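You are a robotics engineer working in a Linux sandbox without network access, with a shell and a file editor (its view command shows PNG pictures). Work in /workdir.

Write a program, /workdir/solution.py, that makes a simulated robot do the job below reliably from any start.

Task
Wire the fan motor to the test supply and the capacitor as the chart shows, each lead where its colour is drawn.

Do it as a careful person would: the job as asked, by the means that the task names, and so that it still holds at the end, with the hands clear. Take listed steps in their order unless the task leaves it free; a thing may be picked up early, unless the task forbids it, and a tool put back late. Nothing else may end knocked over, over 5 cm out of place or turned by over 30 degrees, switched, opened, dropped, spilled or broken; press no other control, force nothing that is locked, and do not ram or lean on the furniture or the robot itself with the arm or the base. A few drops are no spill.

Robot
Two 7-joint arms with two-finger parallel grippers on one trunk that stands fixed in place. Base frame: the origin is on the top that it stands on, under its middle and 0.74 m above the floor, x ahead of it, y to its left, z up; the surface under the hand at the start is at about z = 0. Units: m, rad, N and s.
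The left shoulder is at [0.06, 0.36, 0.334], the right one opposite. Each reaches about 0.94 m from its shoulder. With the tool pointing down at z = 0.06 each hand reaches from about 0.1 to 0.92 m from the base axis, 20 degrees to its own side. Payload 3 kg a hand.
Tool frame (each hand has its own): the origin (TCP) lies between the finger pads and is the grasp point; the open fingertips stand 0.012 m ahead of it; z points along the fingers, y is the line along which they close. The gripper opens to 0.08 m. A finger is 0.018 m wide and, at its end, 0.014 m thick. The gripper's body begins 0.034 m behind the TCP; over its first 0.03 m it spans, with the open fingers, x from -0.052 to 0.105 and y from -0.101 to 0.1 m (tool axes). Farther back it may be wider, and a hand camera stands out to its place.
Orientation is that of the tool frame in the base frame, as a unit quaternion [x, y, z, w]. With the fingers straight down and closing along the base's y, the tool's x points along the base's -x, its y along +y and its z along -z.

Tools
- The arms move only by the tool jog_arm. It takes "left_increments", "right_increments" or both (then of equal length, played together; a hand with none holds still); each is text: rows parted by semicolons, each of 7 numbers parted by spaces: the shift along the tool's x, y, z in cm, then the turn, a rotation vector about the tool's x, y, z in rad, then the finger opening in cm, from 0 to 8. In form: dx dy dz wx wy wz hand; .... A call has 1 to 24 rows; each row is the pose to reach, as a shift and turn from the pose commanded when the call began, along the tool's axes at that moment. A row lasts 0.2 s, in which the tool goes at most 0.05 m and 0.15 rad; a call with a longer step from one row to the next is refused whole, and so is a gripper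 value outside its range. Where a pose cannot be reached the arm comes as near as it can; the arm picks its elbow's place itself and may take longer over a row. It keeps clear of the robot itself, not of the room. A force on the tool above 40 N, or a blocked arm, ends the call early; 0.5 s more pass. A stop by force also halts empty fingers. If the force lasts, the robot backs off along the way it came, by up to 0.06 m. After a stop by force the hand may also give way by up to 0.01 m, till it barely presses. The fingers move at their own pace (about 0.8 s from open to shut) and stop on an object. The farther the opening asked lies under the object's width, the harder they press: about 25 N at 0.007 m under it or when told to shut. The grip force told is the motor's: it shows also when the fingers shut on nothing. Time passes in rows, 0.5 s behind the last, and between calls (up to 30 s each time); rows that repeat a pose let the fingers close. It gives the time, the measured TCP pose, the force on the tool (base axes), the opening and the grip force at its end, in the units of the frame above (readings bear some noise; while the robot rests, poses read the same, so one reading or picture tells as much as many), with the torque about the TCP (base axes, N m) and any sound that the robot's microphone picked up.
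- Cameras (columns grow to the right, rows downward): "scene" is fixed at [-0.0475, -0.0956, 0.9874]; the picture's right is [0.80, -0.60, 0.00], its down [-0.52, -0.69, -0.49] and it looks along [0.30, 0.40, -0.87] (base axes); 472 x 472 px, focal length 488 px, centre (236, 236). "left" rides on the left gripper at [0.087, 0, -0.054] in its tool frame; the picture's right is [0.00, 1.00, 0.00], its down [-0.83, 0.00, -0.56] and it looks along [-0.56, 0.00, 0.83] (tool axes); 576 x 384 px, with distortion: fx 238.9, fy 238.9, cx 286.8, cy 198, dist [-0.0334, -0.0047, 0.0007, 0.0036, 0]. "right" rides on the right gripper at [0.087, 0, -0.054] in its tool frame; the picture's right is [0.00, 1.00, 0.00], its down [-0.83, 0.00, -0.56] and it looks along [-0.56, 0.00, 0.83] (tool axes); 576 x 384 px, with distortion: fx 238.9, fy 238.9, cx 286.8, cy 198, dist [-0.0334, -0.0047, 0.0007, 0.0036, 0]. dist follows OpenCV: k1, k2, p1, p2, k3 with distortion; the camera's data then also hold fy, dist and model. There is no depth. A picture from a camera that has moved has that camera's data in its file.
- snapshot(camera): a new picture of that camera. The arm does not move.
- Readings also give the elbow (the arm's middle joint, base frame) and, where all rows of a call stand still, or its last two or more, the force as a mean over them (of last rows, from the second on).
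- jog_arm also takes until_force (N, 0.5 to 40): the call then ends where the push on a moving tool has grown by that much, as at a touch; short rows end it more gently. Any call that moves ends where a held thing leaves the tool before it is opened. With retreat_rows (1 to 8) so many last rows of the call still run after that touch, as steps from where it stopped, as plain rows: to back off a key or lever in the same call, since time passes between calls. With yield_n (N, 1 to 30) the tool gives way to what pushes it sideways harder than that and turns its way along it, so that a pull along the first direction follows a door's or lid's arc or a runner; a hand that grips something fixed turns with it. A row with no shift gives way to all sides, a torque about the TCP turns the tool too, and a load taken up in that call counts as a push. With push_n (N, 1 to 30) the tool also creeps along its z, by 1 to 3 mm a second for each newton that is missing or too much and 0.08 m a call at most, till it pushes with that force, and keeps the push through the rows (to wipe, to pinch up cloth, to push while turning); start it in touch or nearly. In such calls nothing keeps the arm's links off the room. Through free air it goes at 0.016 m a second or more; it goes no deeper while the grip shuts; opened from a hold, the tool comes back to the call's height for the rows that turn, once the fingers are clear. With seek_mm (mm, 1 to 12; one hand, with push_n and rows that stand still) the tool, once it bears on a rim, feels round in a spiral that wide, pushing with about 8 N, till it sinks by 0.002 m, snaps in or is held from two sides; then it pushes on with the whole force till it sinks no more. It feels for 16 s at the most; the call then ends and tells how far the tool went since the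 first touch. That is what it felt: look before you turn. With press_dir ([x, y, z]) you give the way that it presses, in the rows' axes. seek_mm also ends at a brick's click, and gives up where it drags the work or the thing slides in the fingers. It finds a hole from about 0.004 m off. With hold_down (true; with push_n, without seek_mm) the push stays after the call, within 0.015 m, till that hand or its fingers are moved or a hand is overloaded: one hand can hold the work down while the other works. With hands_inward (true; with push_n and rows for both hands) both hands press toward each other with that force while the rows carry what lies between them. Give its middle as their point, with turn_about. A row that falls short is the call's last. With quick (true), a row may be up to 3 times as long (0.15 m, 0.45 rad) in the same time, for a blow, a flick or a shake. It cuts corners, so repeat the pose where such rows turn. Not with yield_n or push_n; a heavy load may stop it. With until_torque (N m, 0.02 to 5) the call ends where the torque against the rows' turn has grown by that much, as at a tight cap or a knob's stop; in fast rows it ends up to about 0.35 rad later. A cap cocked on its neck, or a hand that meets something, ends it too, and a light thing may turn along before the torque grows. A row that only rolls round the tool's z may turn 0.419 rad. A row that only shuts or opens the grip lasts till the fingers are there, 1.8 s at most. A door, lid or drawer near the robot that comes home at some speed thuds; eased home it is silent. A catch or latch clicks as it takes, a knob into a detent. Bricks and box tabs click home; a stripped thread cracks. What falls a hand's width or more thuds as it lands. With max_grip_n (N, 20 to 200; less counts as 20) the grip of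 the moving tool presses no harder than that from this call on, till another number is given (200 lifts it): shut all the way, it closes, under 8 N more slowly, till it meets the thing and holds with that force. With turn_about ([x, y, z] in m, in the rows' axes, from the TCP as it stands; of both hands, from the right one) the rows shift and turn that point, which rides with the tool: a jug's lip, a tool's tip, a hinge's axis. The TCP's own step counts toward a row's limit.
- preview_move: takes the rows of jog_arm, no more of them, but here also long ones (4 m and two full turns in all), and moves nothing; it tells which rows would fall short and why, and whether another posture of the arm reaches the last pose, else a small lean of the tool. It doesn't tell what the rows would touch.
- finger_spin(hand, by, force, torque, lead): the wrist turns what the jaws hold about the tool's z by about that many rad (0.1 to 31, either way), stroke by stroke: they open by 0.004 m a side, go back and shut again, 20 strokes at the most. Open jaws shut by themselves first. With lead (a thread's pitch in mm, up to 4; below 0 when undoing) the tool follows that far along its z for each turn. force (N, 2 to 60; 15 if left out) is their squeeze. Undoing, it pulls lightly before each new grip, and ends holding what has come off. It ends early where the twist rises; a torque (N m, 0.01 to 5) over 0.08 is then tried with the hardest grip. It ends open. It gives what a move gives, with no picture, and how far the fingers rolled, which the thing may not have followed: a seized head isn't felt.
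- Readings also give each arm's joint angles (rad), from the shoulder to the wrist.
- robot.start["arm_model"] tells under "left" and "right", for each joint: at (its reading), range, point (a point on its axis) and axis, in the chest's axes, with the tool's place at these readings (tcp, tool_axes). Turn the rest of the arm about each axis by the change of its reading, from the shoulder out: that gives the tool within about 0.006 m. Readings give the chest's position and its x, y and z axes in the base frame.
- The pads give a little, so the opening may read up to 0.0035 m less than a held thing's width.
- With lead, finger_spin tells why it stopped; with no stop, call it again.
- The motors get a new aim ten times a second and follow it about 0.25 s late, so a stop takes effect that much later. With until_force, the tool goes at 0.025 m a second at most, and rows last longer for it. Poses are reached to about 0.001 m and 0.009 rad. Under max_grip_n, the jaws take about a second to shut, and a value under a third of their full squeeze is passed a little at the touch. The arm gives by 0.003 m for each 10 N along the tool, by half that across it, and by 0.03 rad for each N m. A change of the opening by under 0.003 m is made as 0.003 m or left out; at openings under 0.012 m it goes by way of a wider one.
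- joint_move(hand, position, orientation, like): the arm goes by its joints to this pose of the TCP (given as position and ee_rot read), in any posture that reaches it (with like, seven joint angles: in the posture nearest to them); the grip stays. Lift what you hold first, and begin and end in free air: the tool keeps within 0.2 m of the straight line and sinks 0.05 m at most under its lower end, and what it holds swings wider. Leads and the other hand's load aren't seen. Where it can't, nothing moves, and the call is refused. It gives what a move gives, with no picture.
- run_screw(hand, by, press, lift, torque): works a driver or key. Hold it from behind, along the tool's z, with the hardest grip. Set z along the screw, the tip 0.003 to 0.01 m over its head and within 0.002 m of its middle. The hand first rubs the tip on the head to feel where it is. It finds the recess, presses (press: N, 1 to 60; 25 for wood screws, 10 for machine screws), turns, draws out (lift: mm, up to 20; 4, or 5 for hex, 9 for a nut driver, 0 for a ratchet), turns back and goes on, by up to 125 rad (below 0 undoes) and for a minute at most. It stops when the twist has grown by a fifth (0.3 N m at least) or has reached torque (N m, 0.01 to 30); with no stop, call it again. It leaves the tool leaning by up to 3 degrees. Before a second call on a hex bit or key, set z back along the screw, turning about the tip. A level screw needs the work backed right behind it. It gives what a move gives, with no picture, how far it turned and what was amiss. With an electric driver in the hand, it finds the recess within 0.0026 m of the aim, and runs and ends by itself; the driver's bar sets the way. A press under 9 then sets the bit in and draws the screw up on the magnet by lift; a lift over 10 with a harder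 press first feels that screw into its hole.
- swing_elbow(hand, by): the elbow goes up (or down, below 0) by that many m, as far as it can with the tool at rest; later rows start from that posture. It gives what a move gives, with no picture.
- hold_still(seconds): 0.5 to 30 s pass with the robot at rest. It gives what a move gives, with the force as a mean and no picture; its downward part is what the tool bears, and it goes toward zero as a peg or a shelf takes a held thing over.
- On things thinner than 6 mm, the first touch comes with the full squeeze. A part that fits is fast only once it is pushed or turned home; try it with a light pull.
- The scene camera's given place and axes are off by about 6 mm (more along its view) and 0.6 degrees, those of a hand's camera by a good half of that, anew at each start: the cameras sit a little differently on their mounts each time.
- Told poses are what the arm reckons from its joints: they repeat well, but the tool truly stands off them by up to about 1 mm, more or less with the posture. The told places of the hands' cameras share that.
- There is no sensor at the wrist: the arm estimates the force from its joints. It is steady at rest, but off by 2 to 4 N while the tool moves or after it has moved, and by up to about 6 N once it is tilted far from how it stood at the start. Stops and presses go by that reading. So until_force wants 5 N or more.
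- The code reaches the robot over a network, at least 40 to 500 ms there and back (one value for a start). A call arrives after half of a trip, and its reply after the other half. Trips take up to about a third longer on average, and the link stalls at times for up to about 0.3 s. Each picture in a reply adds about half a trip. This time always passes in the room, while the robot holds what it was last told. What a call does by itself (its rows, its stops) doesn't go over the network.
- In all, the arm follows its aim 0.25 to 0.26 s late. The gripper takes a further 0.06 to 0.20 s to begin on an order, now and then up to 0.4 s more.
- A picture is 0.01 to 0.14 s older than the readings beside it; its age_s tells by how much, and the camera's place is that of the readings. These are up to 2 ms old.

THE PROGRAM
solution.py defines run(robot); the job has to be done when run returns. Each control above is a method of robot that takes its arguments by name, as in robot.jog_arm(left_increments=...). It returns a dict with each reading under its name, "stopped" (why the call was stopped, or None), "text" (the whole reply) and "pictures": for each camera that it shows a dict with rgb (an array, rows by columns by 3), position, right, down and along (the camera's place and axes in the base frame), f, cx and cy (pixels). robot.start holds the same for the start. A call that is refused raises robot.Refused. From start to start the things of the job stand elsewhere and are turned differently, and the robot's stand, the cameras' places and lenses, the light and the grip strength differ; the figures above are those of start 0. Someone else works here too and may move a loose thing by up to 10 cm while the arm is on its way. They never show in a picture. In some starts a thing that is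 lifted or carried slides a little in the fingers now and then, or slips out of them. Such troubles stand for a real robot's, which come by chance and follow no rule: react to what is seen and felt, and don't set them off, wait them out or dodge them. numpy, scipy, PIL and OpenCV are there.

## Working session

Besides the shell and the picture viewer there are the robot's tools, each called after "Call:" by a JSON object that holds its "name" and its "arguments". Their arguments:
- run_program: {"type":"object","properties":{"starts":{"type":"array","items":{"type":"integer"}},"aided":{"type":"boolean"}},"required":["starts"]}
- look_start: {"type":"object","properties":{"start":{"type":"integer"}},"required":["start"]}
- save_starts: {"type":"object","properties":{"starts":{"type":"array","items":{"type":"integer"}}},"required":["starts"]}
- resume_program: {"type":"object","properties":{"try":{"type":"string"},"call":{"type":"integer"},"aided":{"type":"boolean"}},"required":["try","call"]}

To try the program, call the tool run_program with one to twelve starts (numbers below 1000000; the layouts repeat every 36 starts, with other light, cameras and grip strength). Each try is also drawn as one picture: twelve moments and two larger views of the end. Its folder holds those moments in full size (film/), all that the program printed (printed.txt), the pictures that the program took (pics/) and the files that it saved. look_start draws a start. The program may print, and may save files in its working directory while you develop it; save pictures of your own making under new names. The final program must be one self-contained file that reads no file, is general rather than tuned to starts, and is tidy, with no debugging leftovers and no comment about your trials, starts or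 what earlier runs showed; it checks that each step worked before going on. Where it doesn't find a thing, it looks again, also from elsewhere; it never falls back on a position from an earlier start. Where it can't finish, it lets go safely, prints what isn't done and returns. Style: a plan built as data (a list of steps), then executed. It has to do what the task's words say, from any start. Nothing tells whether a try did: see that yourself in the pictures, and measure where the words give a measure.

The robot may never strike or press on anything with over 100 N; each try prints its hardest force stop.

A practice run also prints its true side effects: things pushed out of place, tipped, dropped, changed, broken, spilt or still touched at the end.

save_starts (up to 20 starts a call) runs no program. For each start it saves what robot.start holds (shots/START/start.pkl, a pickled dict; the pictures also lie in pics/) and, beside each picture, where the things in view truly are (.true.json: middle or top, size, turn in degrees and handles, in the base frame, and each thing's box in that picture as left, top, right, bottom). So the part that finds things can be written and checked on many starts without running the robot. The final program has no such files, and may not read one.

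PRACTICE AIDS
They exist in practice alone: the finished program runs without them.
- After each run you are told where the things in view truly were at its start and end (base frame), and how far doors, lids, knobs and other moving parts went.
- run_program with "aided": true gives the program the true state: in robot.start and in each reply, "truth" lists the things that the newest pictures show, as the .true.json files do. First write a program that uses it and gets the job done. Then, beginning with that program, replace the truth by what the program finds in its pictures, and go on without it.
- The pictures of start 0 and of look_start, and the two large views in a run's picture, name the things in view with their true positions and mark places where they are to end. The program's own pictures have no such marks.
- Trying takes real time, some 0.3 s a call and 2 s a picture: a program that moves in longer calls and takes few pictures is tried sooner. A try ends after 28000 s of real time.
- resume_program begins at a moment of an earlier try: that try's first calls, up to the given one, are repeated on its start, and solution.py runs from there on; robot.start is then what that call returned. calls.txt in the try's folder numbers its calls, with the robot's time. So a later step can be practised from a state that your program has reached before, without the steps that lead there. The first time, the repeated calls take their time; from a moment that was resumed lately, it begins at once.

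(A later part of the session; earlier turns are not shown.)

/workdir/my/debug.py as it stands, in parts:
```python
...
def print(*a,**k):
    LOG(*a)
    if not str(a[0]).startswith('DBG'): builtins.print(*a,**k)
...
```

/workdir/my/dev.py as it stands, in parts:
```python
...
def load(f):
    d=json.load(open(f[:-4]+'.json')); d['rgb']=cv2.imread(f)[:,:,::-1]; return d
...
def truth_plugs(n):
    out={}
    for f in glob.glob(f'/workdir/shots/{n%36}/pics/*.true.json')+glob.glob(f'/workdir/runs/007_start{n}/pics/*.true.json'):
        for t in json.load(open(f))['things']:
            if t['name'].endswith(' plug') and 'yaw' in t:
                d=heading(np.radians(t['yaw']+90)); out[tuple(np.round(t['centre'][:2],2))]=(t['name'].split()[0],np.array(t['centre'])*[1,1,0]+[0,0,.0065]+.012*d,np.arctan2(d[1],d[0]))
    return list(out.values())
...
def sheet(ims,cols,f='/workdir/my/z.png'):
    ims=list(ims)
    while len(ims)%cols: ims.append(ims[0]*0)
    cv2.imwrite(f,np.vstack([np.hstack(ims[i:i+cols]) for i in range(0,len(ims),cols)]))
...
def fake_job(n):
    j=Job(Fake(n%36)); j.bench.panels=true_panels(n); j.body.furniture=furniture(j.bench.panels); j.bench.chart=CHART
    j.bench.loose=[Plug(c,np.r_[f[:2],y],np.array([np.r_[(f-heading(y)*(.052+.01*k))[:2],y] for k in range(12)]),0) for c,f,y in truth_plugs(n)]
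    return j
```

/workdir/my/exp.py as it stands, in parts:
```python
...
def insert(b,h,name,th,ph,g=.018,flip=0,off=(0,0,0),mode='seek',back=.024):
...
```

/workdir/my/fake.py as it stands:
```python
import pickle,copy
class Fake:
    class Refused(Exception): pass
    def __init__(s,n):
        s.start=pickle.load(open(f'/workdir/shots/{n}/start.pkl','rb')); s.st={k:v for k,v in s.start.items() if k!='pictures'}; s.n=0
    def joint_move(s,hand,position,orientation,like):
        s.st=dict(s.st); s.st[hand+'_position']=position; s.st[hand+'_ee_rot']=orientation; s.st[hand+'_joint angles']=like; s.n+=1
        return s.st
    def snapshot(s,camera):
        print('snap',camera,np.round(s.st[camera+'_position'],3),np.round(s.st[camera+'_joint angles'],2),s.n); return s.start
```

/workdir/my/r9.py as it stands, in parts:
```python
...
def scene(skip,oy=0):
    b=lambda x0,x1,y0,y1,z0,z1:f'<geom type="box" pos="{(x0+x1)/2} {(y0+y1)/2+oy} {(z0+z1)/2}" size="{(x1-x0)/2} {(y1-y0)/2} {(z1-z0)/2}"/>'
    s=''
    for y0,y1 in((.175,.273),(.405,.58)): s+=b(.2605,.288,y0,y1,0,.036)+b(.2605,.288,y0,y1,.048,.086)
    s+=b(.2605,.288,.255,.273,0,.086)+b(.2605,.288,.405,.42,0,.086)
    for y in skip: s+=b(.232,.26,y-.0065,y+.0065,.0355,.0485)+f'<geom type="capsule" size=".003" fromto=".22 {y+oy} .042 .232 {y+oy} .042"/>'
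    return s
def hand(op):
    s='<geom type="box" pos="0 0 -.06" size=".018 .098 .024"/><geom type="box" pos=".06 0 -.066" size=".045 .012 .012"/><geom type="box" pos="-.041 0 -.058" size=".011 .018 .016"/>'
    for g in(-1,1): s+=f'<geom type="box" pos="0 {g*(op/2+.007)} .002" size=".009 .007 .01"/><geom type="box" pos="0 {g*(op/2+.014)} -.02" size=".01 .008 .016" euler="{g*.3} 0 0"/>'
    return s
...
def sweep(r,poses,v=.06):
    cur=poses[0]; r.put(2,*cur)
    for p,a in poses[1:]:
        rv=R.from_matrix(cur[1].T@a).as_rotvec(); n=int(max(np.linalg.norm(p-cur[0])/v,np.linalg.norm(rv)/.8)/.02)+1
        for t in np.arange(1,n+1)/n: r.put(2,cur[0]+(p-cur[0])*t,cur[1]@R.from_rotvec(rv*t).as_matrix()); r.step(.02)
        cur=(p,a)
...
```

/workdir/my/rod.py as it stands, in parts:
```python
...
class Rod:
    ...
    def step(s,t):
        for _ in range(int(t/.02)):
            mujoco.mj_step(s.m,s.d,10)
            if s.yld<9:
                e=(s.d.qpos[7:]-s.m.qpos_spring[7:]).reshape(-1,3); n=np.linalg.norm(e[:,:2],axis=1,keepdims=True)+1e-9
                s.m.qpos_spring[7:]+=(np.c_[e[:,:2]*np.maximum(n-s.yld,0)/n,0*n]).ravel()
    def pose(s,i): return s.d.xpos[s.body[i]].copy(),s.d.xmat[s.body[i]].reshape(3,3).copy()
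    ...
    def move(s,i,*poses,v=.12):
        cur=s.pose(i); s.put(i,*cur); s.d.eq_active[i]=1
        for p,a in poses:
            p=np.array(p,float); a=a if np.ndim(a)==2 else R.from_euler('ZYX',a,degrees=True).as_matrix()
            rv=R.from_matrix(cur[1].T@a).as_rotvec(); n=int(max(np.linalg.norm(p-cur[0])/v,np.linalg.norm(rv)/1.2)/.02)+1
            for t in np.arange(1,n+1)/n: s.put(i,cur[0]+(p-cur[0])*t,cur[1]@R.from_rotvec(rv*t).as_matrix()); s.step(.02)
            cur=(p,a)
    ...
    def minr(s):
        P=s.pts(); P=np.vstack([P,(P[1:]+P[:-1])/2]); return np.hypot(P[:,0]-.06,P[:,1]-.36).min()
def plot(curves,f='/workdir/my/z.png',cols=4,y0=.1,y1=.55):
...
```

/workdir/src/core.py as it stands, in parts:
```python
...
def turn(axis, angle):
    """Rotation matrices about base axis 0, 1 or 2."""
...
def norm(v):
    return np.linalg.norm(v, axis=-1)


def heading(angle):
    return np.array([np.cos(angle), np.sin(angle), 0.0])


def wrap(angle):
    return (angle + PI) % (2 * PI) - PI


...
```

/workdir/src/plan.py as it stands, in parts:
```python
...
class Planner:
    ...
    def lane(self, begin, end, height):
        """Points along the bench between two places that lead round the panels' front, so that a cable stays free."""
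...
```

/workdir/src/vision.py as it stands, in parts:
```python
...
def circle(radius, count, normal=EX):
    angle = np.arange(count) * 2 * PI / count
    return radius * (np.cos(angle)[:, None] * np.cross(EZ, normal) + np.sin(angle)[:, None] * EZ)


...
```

```bash
cd /workdir && cat > my/r12.py <<'E'
import sys,itertools,pickle; sys.path.insert(0,'/workdir/my'); from r9 import *
def lay3(y0,y1,kind,r0,r1,over,k=K):
    side={'nat':1,'hel':-1}[kind]
    r=Rod((.15,y0-.05,0),side,extra=scene([.245] if y0<.22 else []),hand=hand(.08),**k)
    r.move(0,((.2,y0,.042),(0,0,0)),((.26,y0,.042),(0,0,r0)))
    p=r.pose(1)[0]; P=[((p[0],p[1],.085),(0,0,0)),((.225,y0+.08,.085),(0,0,0)),((.235,y1,.075),(0,0,r1))]
    if over: P+=[((.24,y0+over,.075),(0,0,r1)),P[-1]]
    r.move(1,*P,((.235,y1,.042),(0,0,r1)),((.26,y1,.042),(0,0,r1))); r.step(1); return r
def stroke(r,ps):
    up=np.array([0,0,.1]); sweep(r,[(ps[0][0]+up,ps[0][1])]+ps); p,A=ps[-1]; p=p-[.012,0,0]
    sweep(r,[ps[-1],(p,A),(p+up,A)]); r.step(1)
def one(a):
    r=lay3(*a[:-1]); P0=r.pts(); ps=pickle.load(open(f'/workdir/my/{a[-1]}.pkl','rb')); out=[]
    for n in range(2): stroke(r,ps); out.append(int(r.minr()*1000))
    return a,out,[P0,r.pts()]
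if __name__=='__main__':
    rolls=(-30,-15,0,15,30)
    opts=[(y0,y1,kind,r1,over) for y0,y1,r1 in((.245,.47,-20),(.205,.43,0)) for kind,over in(('nat',0),('hel',0),('hel',.3),('hel',.335))]
    with Pool(2) as p: out=p.map(one,[(y0,y1,kind,r0,r1,over,sys.argv[1]) for y0,y1,kind,r1,over in opts for r0 in rolls])
    for i,o in enumerate(opts): print(o,[x[1] for x in out[i*5:i*5+5]])
    plot([(f'{a[0]} {a[2]} {a[3]} o{a[5]} {m}',P) for a,m,P in out if a[3] in(-15,15)],cols=4)
E
time OMP_NUM_THREADS=1 python3 my/r12.py p295
```

```text
(0.245, 0.47, 'nat', -20, 0) [[170, 170], [170, 170], [170, 170], [170, 170], [170, 170]]
(0.245, 0.47, 'hel', -20, 0) [[170, 170], [101, 101], [105, 105], [108, 109], [170, 149]]
(0.245, 0.47, 'hel', -20, 0.3) [[162, 170], [170, 170], [102, 102], [170, 170], [159, 163]]
(0.245, 0.47, 'hel', -20, 0.335) [[170, 170], [170, 170], [170, 170], [170, 146], [158, 170]]
(0.205, 0.43, 'nat', 0, 0) [[156, 162], [156, 101], [157, 163], [156, 156], [156, 156]]
(0.205, 0.43, 'hel', 0, 0) [[101, 101], [101, 101], [101, 101], [101, 101], [101, 101]]
(0.205, 0.43, 'hel', 0, 0.3) [[101, 101], [101, 101], [101, 101], [101, 102], [101, 101]]
(0.205, 0.43, 'hel', 0, 0.335) [[101, 101], [101, 101], [101, 101], [101, 101], [101, 101]]
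real	0m56.112s
user	1m46.122s
sys	0m0.205s
```

View /workdir/my/z.png

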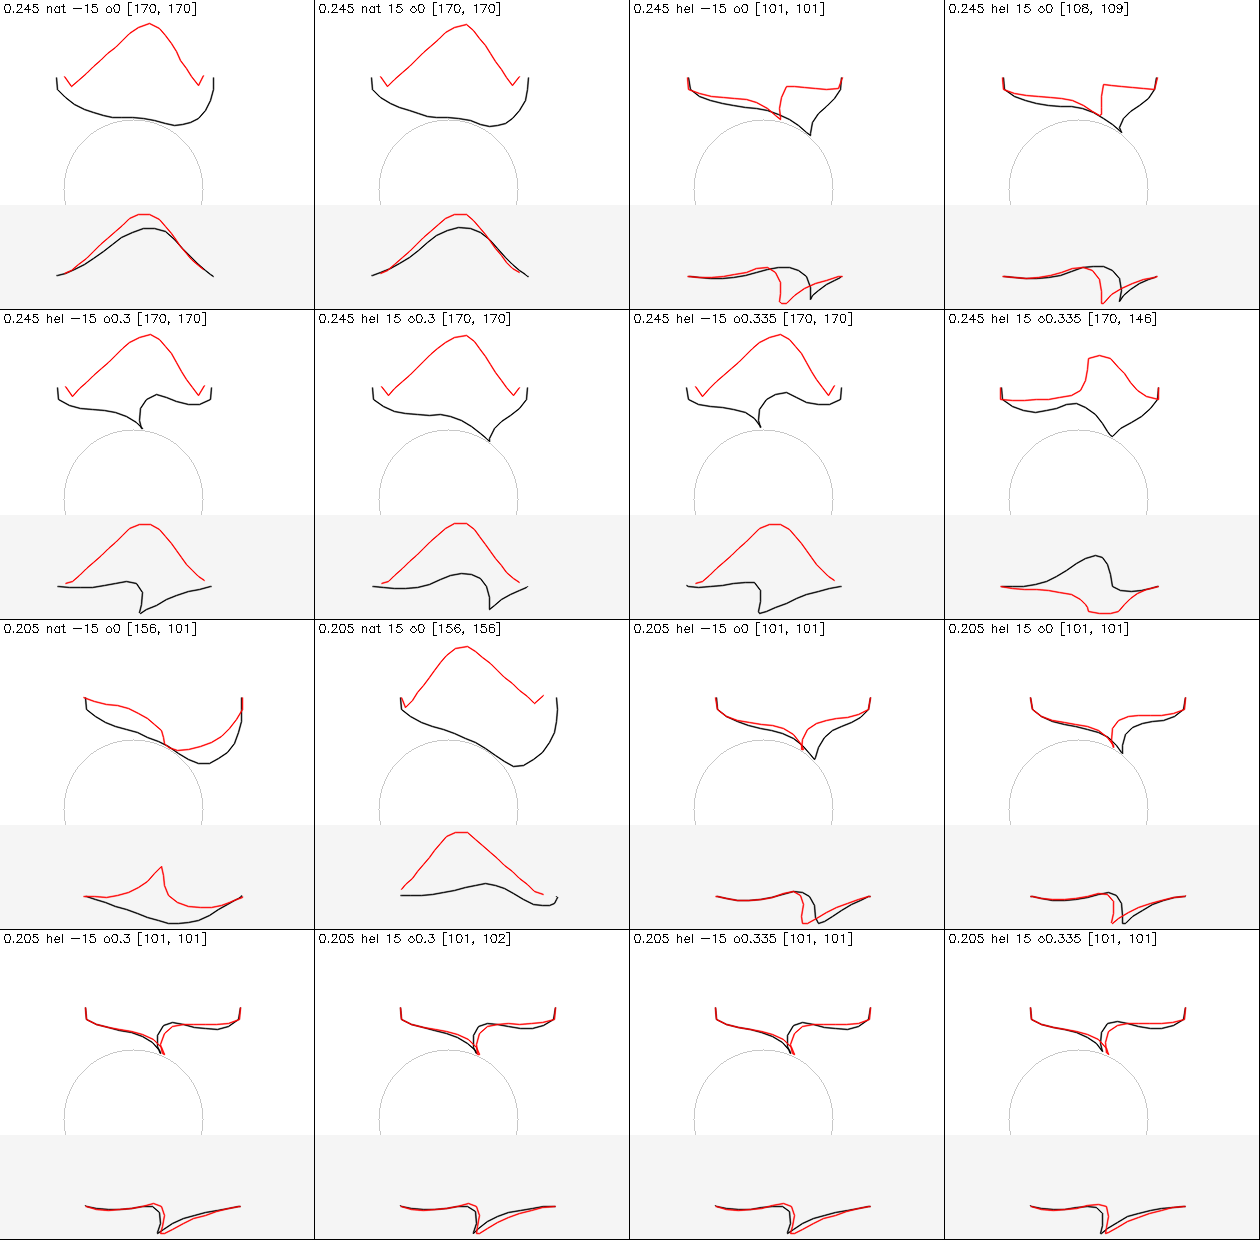

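```bash
cd /workdir && cat > my/r13.py <<'E'
import sys,itertools,pickle; sys.path.insert(0,'/workdir/my'); from r9 import *
def lay4(y0,y1,kind,r0,r1,z,k=K):
    # motor end first; 'nat': mate on the right
    side={'nat':-1,'hel':1}[kind]
    r=Rod((.16,.12,np.pi/2),side,extra=scene([.245] if y0<.22 else []),hand=hand(.08),**k)
    r.move(0,((.16,.13,z),(80,0,0)),((.21,.24,z),(0,0,0)),((.235,y1,max(z,.05)),(0,0,r1)),((.235,y1,.042),(0,0,r1)),((.26,y1,.042),(0,0,r1))); r.step(1)
    p,A=r.pose(1); mate=(p[:2].round(2).tolist(),int(np.degrees(np.arctan2(A[1,0],A[0,0]))))
    r.move(1,((p[0],p[1],z),A),((.23,y0,max(z,.05)),(0,0,r0)),((.235,y0,.042),(0,0,r0)),((.26,y0,.042),(0,0,r0))); r.step(1); return r,mate
def stroke(r,ps,back):
    up=np.array([0,0,.1]); sweep(r,[(ps[0][0]+up,ps[0][1])]+ps); p,A=ps[-1-back]
    sweep(r,ps[:-2-back:-1]+[(p+up,A)]); r.step(1)
def one(a):
    r,mate=lay4(*a[:-2]); P0=r.pts(); ps=pickle.load(open(f'/workdir/my/{a[-2]}.pkl','rb'))
    stroke(r,ps,a[-1])
    return a,int(r.minr()*1000),[P0,r.pts()],mate
def line(knots,n=27):
    K_=np.array(knots,float); L=np.r_[0,np.cumsum(np.linalg.norm(np.diff(K_[:,:3],axis=0),axis=1))]; out=[]
    for s in np.linspace(0,L[-1],n):
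        v=np.array([np.interp(s,L,c) for c in K_.T]); y,p,ro=np.radians(v[3:])
        A=R.from_euler('ZXY',(y,ro,-p)).as_matrix()@np.diag([-1,1,-1.]); out.append((v[:3]-A@[0,.047,.012],A))
    return out
if __name__=='__main__':
    pickle.dump(line([(.19,.175,.022,172,-12,-22),(.183,.24,.022,177,-1,-24),(.209,.288,.022,161,6,-21),(.289,.339,.02,119,4,-17),(.31,.35,.02,116,4,-20)]),open('/workdir/my/pa.pkl','wb'))
    pickle.dump(line([(.19,.175,.022,172,-12,-22),(.18,.24,.024,177,-1,-24),(.2,.285,.024,161,6,-21),(.222,.323,.006,137,9,-17),(.257,.337,.005,128,7,-20),(.31,.35,.005,116,4,-28)]),open('/workdir/my/pb.pkl','wb'))
    cases=[(y0,y1,kind,r0,r1,z) for kind in('nat','hel') for y0,y1,r1 in((.245,.47,-20),(.205,.43,0)) for r0 in(-15,15) for z in(.035,.085)]
    opts=[('pa',4),('pb',4)]; n=len(cases)
    with Pool(2) as p: out=p.map(one,[c+o for o in opts for c in cases])
    for i,o in enumerate(opts): print(o,[x[1] for x in out[i*n:i*n+n]])
    print([x[3] for x in out[:n]])
    plot([(f'{a[0]} {a[2]} {a[3]} z{a[5]} {m}',P) for a,m,P,_ in out[n:]],cols=4)
E
time OMP_NUM_THREADS=1 python3 my/r13.py
```

```text
('pa', 4) [101, 170, 170, 102, 156, 101, 102, 101, 152, 154, 152, 153, 134, 135, 134, 134]
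('pb', 4) [101, 150, 101, 152, 156, 156, 156, 156, 165, 165, 165, 165, 154, 154, 149, 149]
[([0.21, 0.13], -86), ([0.19, 0.14], -103), ([0.21, 0.13], -86), ([0.19, 0.14], -103), ([0.22, 0.1], -82), ([0.22, 0.1], -86), ([0.22, 0.1], -82), ([0.22, 0.1], -86), ([0.02, 0.18], -130), ([0.01, 0.19], -138), ([0.02, 0.18], -130), ([0.01, 0.19], -138), ([0.01, 0.17], -140), ([0.0, 0.19], -140), ([0.01, 0.17], -140), ([0.0, 0.19], -140)]
real	0m33.051s
user	1m1.703s
sys	0m0.181s
```

View /workdir/my/z.png

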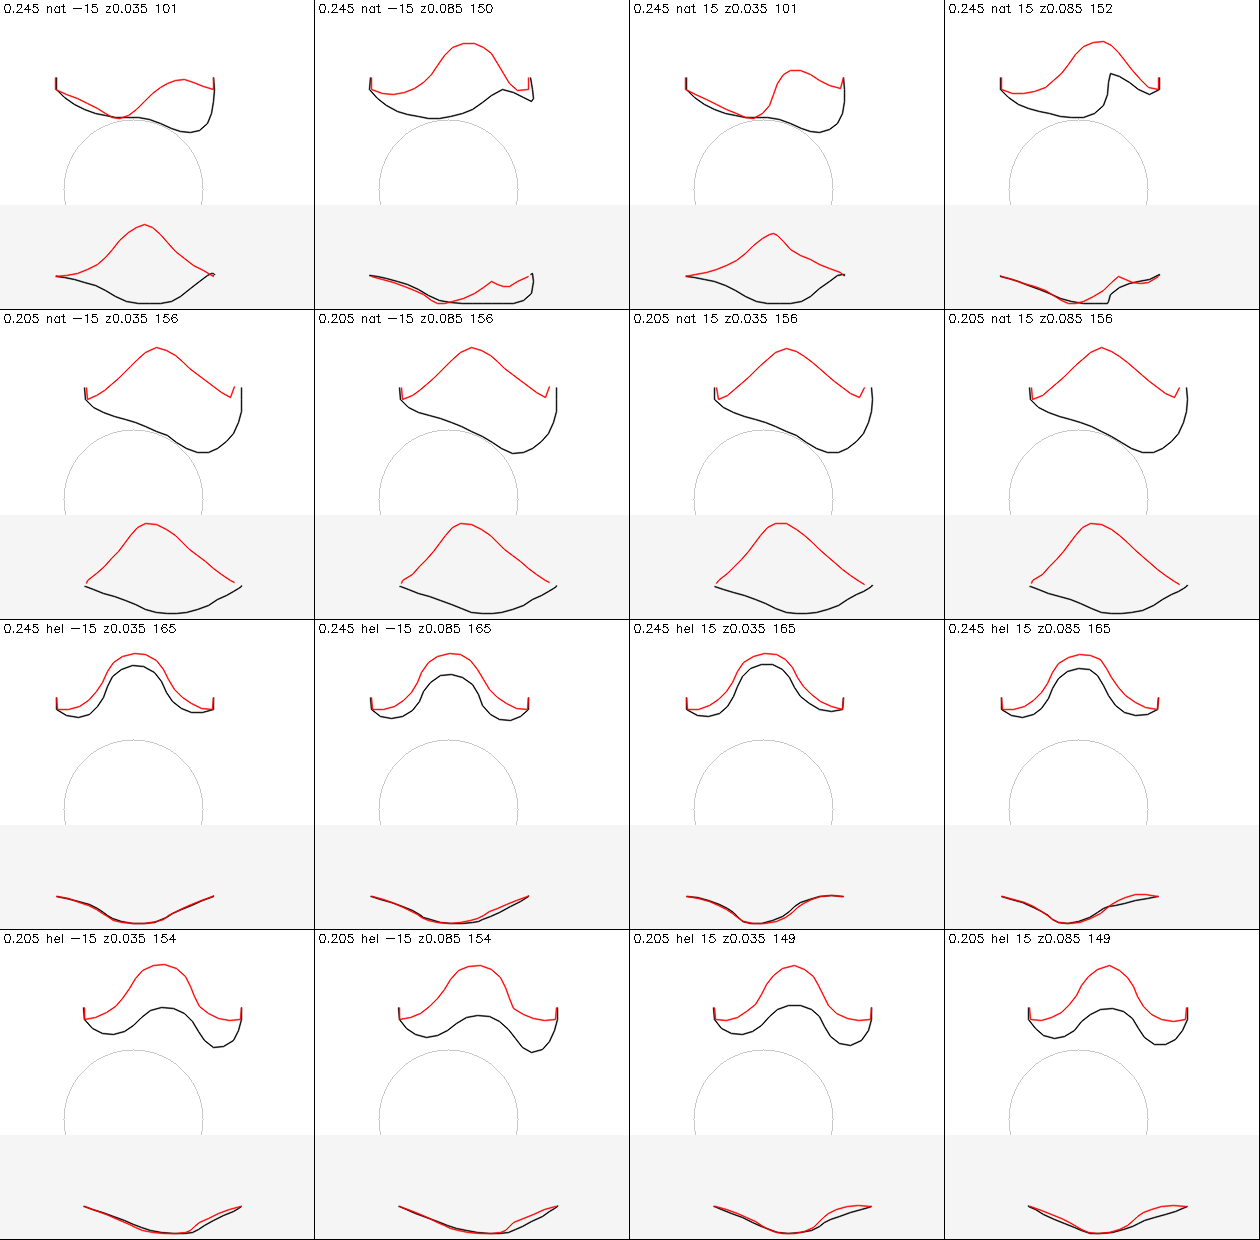

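```bash
cd /workdir
grep -h "^GO\|DBG note" runs/022_start5/log.txt runs/022_start19/log.txt runs/021_start0/log.txt | cut -c1-150 | grep -v "red\|bla" | head -70
```

```text
DBG note 7 yel(0.139,0.223,112)28 yel(0.091,0.203,112)28 blu(0.307,0.110,57)5 blu(0.352,0.083,57)2
GO yellow(0.091,0.203,112) l0/10  -> socket cost 5.1 t 58 snap 7
DBG note 8 yel(0.090,0.205,111)28 yel(0.138,0.224,113)28 blu(0.307,0.110,57)5 blu(0.352,0.083,57)2
DBG note 9 yel(0.226,0.205,4)28 blu(0.352,0.082,57)28 blu(0.308,0.109,57)28
GO yellow(0.226,0.205,4) l0/10 skew -> socket cost 9.2 t 108 snap 9
DBG note 10 yel(0.226,0.204,4)28 blu(0.352,0.082,57)28 blu(0.308,0.109,57)28
DBG note 11 blu(0.306,0.109,57)28 blu(0.350,0.081,57)28
GO blue(0.306,0.109,57) l1/20  -> socket cost 2.9 t 176 snap 11
DBG note 12 blu(0.305,0.109,58)28 blu(0.350,0.081,55)28
DBG note 13 blu(0.322,0.074,-8)8
GO blue(0.322,0.074,-8) l1/6  -> socket cost 8.6 t 213 snap 13
DBG note 14 blu(0.321,0.074,-8)25
DBG note 15 blu(0.303,0.080,-32)21
GO blue(0.303,0.080,-32) l0/-20  -> (0.295,0.035,-30) cost 0.5 t 281 snap 15
DBG note 16 blu(0.305,0.079,-31)21
DBG note 17 blu(0.285,0.047,-43)9
GO blue(0.285,0.047,-43) l0/-20  -> (0.270,0.010,-30) cost 0.2 t 308 snap 17
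DBG note 18 blu(0.284,0.048,-42)13
DBG note 19 blu(0.261,0.019,-54)11
GO blue(0.261,0.019,-54) l1/6  -> socket cost 11.6 t 328 snap 19
DBG note 20 blu(0.259,0.021,-52)23
DBG note 21 blu(0.256,0.029,-55)22
GO blue(0.256,0.029,-55) l1/6  -> socket cost 15.5 t 399 snap 21
DBG note 22 blu(0.256,0.029,-55)27
DBG note 7 yel(0.165,0.263,57)28 yel(0.207,0.234,57)28 blu(0.366,0.113,84)4
GO yellow(0.165,0.263,57) r1/35 skew -> socket cost 7.8 t 76 snap 7
DBG note 8 yel(0.166,0.263,55)28 yel(0.207,0.234,57)28 blu(0.366,0.113,84)4
DBG note 9 yel(0.215,0.234,41)28 blu(0.367,0.112,84)28 blu(0.418,0.108,84)28
GO yellow(0.215,0.234,41) l1/-15 cable12 -> (0.220,0.110,30) cost 12.3 t 141 snap 9
DBG note 10 yel(0.215,0.234,41)28 blu(0.367,0.112,84)28 blu(0.418,0.108,84)28
DBG note 11 yel(0.214,0.233,42)28 blu(0.367,0.112,84)28 blu(0.419,0.108,84)28
GO yellow(0.214,0.233,42) l0/-15 cable12 -> (0.195,0.160,90) cost 9.1 t 167 snap 11
DBG note 12 yel(0.214,0.233,42)28 blu(0.367,0.112,84)28 blu(0.419,0.108,84)28
DBG note 13 yel(0.214,0.234,42)28 blu(0.367,0.112,84)28 blu(0.419,0.108,83)28
GO yellow(0.214,0.234,42) l1/-15 cable13 -> (0.170,0.160,90) cost 10.1 t 204 snap 13
DBG note 14 yel(0.214,0.234,42)28 blu(0.367,0.112,84)28 blu(0.419,0.108,83)28
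DBG note 15 
DBG note 16 yel(0.248,0.131,17)11
GO yellow(0.248,0.131,17) l0/0  -> (0.195,0.135,60) cost 5.5 t 253 snap 16
DBG note 17 yel(0.249,0.132,18)9
DBG note 18 yel(0.213,0.130,13)11
GO yellow(0.213,0.130,13) l0/10  -> socket cost 6.1 t 290 snap 18
DBG note 19 yel(0.215,0.130,13)11
DBG note 20 yel(0.216,0.129,0)7
GO yellow(0.216,0.129,0) l0/10  -> socket cost 10.9 t 362 snap 20
DBG note 21 yel(0.216,0.129,2)7
DBG note 22 yel(0.215,0.128,-9)7
GO yellow(0.215,0.128,-9) l1/20  -> socket cost 9.5 t 430 snap 22
DBG note 23 yel(0.213,0.128,-8)10
DBG note 24 yel(0.214,0.127,-15)11
GO yellow(0.214,0.127,-15) l1/20  -> socket cost 9.5 t 502 snap 24
DBG note 25 yel(0.214,0.127,-15)11
DBG note 26 blu(0.419,0.109,84)4 blu(0.368,0.112,86)19
GO blue(0.368,0.112,86) l0/10  -> socket cost 3.5 t 570 snap 26
DBG note 27 blu(0.367,0.112,86)19 blu(0.419,0.109,83)7
DBG note 28 blu(0.337,0.089,-2)16
GO blue(0.337,0.089,-2) l1/6  -> socket cost 8.7 t 634 snap 28
DBG note 29 blu(0.335,0.089,-3)26
DBG note 30 blu(0.324,0.090,-23)23
GO blue(0.324,0.090,-23) l1/6  -> socket cost 11.6 t 718 snap 30
DBG note 31 blu(0.323,0.090,-23)28
DBG note 32 
DBG note 33 blu(0.243,0.415,45)14
```

```bash
cd /workdir && cat > my/r14.py <<'E'
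import sys,itertools; sys.path.insert(0,'/workdir/my'); import rod as RD
exec(open('/workdir/my/dev.py').read())
from multiprocessing import Pool
K=dict(L=.339,EI=1.45e-4,tw=1.5,end=10,yld=.5,N=20)
def scene(seated=(),oy=0):
    b=lambda x0,x1,y0,y1,z0,z1:f'<geom type="box" pos="{(x0+x1)/2} {(y0+y1)/2+oy} {(z0+z1)/2}" size="{(x1-x0)/2} {(y1-y0)/2} {(z1-z0)/2}"/>'
    s=''
    for y0,y1,x1,h in((.176,.274,.288,.086),(.405,.575,.288,.086),(.59,.7,.338,.126)):
        s+=b(.2605,x1,y0,y1,0,.036)+b(.2605,x1,y0,y1,.048,h)+b(.2605,x1,y0,y0+.012,0,h)+b(.2605,x1,y1-.012,y1,0,h)+b(.2605,.4,y0,y1,0,.004)
    s+=f'<geom type="cylinder" size=".02 .06" pos=".312 {.225+oy} .06"/><geom type="cylinder" size=".057 .04" pos="0 0 .04"/>'
    for y in seated: s+=b(.232,.26,y-.0065,y+.0065,.0355,.0485)+f'<geom type="capsule" size=".003" fromto=".22 {y+oy} .042 .232 {y+oy} .042"/>'
    return s
J=fake_job(0); H=Hold(0,0.,0.,0.)
def frames(fr,y,height,spin=None):
    "plug frames along the lane, yaw turned by spin (default: short way)"
    mid=np.array([-BODY/2,0,0]); y0=np.arctan2(fr[1][1,0],fr[1][0,0]); spin=wrap(-y0) if spin is None else spin
    P=J.planner.lane(np.r_[fr[0][:2],height]+turn(2,y0)@mid,np.array([.235,y,max(height,.049)])+mid,height)
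    L=np.r_[0,np.cumsum(norm(np.diff(P,axis=0)))]+1e-6; ps=(P[:,0]<.26)&(P[:,1]>.195)&(P[:,1]<.675); t=min(max(np.r_[L[ps],1][0],.06),L[-1])
    out=[]
    for l in np.linspace(0,L[-1],25):
        A=turn(2,y0+spin*min(l/t,1)); out.append((np.array([np.interp(l,L,c) for c in P.T])-A@mid,A))
    return out+[((.235,y,.042),np.eye(3)),((.26,y,.042),np.eye(3))]
def yawof(A): return np.arctan2(A[1,0],A[0,0])
def first(spot,side,y,height=.035,k=K,seated=()):
    r=RD.Rod((spot[0],spot[1],np.radians(spot[2])),side,extra=scene(seated),**k); yaws=[yawof(r.pose(1)[1])]; trail=[]
    for p in frames(r.pose(0),y,height): r.move(0,p,v=.06); yaws.append(yawof(r.pose(1)[1])); trail.append(r.pts())
    r.step(1); p,A=r.pose(1); yaws.append(yawof(A)); return r,np.r_[p[:2],np.degrees(np.unwrap(yaws)[-1])],trail
DATA=[((.154,.076,120),-1,.245,(.239,.132,-12)),((.328,.116,95),-1,.205,(.325,.099,0)),((.091,.203,112),-1,.245,(.226,.205,4)),((.306,.109,57),-1,.205,(.322,.074,-8)),((.165,.263,57),-1,.245,(.215,.234,41)),((.368,.112,86),-1,.205,(.337,.089,-2)),((.122,.625,-117),1,.625,(.181,.599,-75))]
def cal(k):
    got=np.array([first(*d[:3],k=dict(K,**k))[1] for d in DATA]); e=got-[d[3] for d in DATA]; return k,(e*[1000,1000,1]).round().astype(int).tolist()
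if __name__=='__main__':
    with Pool(2) as p:
        for o in p.map(cal,[dict(mp=m,w=w) for m in(.004,.008,.016) for w in(.015,.022)]): print(*o)
E
time OMP_NUM_THREADS=1 python3 my/r14.py
```

```text
{'mp': 0.004, 'w': 0.015} [[-2, -44, -20], [27, 10, 1], [1, -8, 1], [12, 2, -2], [12, -10, -24], [10, 8, -1], [34, -13, 26]]
{'mp': 0.004, 'w': 0.022} [[3, -50, -20], [45, 2, -1], [-8, 57, 38], [24, -11, -5], [14, -10, -19], [35, 4, 0], [29, -11, 21]]
{'mp': 0.008, 'w': 0.015} [[-5, -45, -18], [61, 1, -2], [-26, -13, 7], [28, -10, -3], [6, -7, -15], [70, -4, -4], [11, 1, 17]]
{'mp': 0.008, 'w': 0.022} [[-1, -49, -18], [67, -3, -2], [-36, 4, 18], [32, -17, -5], [5, -5, -9], [78, -8, -5], [11, -2, 11]]
{'mp': 0.016, 'w': 0.015} [[-9, -43, -11], [65, 7, 4], [-61, 15, 33], [28, -3, 3], [-3, -1, 6], [88, 4, 1], [2, -2, 6]]
{'mp': 0.016, 'w': 0.022} [[-4, -49, -11], [70, 2, 3], [-71, 21, 66], [33, -11, 1], [-5, 1, 13], [92, -2, -1], [2, -2, 0]]
real	0m16.179s
user	0m28.551s
sys	0m0.456s
```

```bash
cd /workdir && cat > my/r15.py <<'E'
exec(open('/workdir/my/r14.py').read().split("if __name__")[0])
K.update(mp=.004,w=.015)
def both(a):
    spot,y1,y0,h=a; r,m,trail=first(spot,1,y1,h,k=K); P1=r.pts()
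    p,A=r.pose(1); r.move(1,((p[0],p[1],.03),A),*frames((p,A),y0,.035,np.radians(360-m[2])),v=.06); r.step(1.5)
    return a,m,int(r.minr()*1000),[trail[0],trail[12],P1,r.pts()]
def plot2(items,cols=6):
    ims=[]; k=480
    for name,Ps in items:
        im=np.full((290,310,3),255,np.uint8); T=lambda P:np.c_[(.52-P[:,1])*k,(.5-P[:,0])*k].astype(np.int32)
        for c,r_ in(((.06,.36),.1),((0,0),.057),((.312,.225),.02)): cv2.circle(im,tuple(T(np.array([c]))[0].tolist()),int(r_*k),(170,170,170),1)
        for y0,y1 in((.176,.274),(.405,.575)): cv2.rectangle(im,*[tuple(p) for p in T(np.array([(.26,y0),(.288,y1)])).tolist()],(170,170,170),-1)
        for j,P in enumerate(Ps):
            col=[(150,150,150),(255,180,0),(0,0,255),(0,0,0)][j]; cv2.polylines(im,[T(P)],False,col,1,cv2.LINE_AA); cv2.circle(im,tuple(T(P[-1:])[0].tolist()),3,col,-1)
        cv2.putText(im,name,(3,12),0,.38,(0,0,0),1); im[:,-1]=im[-1]=0; ims.append(im)
    sheet(ims,cols)
def cases():
    out=[]
    for n in range(36):
        for c,y1,y0 in(('yellow',.47,.245),('blue',.43,.205)):
            T=[t for t in truth_plugs(n) if t[0]==c]
            if OFFS[n]==(0,0) and len(T)==2:
                _,f,y=max(T,key=lambda t:t[1]@heading(t[2]-PI/2)); out.append(((round(f[0],3),round(f[1],3),round(np.degrees(y))),y1,y0))
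    return out
if __name__=='__main__':
    with Pool(2) as p: out=p.map(both,[c+(float(sys.argv[1]),) for c in cases()])
    for a,m,r,_ in sorted(out,key=lambda o:(o[0][1],o[0][0][0])): print(a[1],*a[0],'->',*m.round(2),r)
    plot2([(f'{a[0][0]},{a[0][1]},{a[0][2]} {a[1]} y{m[2]:.0f} r{r}',P) for a,m,r,P in out[::2][:18]])
E
time OMP_NUM_THREADS=1 python3 my/r15.py .035 | paste - - 
```

```text
0.43 0.2 0.173 117 -> 0.23 0.36 36.2 127	0.43 0.212 0.255 127 -> 0.22 0.36 39.57 130
0.43 0.224 0.171 71 -> 0.22 0.2 -36.82 134	0.43 0.311 0.111 52 -> 0.21 0.15 -61.01 118
0.43 0.313 0.146 82 -> 0.22 0.16 -57.0 127	0.43 0.327 0.095 97 -> 0.2 0.14 -67.43 101
0.43 0.336 0.108 121 -> 0.2 0.14 -65.79 101	0.43 0.336 0.133 102 -> 0.2 0.14 -65.53 101
0.43 0.347 0.096 98 -> 0.2 0.14 -68.56 101	0.43 0.35 0.083 58 -> 0.2 0.14 -68.12 101
0.43 0.353 0.115 71 -> 0.2 0.14 -66.28 101	0.43 0.362 0.12 94 -> 0.2 0.14 -67.13 101
0.43 0.372 0.072 76 -> 0.18 0.13 -75.39 101	0.43 0.38 0.124 97 -> 0.2 0.14 -67.74 101
0.43 0.38 0.141 97 -> 0.2 0.14 -67.44 101	0.43 0.382 0.146 120 -> 0.2 0.14 -67.82 101
0.43 0.386 0.128 54 -> 0.21 0.15 -61.86 118	0.43 0.389 0.113 104 -> 0.2 0.13 -70.29 101
0.43 0.41 0.105 109 -> 0.2 0.13 -70.01 101	0.43 0.418 0.069 66 -> 0.18 0.12 -76.83 101
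0.43 0.418 0.11 102 -> 0.19 0.13 -70.91 101	0.43 0.419 0.11 86 -> 0.19 0.13 -70.54 101
0.43 0.419 0.151 82 -> 0.2 0.13 -69.67 101	0.43 0.42 0.103 87 -> 0.19 0.13 -70.9 101
0.43 0.459 0.126 86 -> 0.19 0.13 -70.84 101	0.47 0.096 0.218 123 -> -0.01 0.25 188.45 155
0.47 0.107 0.226 116 -> -0.01 0.25 182.96 156	0.47 0.124 0.256 124 -> 0.05 0.21 220.3 155
0.47 0.17 0.087 67 -> 0.2 0.15 -71.48 125	0.47 0.174 0.154 113 -> -0.0 0.25 190.01 158
0.47 0.186 0.096 83 -> -0.01 0.25 186.66 156	0.47 0.186 0.188 123 -> 0.06 0.22 213.9 156
0.47 0.187 0.246 115 -> 0.13 0.27 172.69 132	0.47 0.198 0.081 58 -> 0.21 0.14 -83.18 124
0.47 0.199 0.105 122 -> -0.01 0.25 186.6 155	0.47 0.209 0.236 56 -> 0.26 0.37 25.77 142
0.47 0.216 0.114 86 -> 0.21 0.14 -82.59 123	0.47 0.216 0.104 118 -> 0.21 0.2 -56.69 133
0.47 0.217 0.166 118 -> 0.22 0.19 -57.38 134	0.47 0.217 0.189 59 -> 0.23 0.24 -22.67 141
0.47 0.218 0.115 72 -> 0.21 0.14 -82.66 123	0.47 0.221 0.061 57 -> 0.2 0.13 -86.69 122
0.47 0.231 0.212 88 -> 0.23 0.24 -18.05 140	
real	0m54.295s
user	1m33.251s
sys	0m0.390s
```

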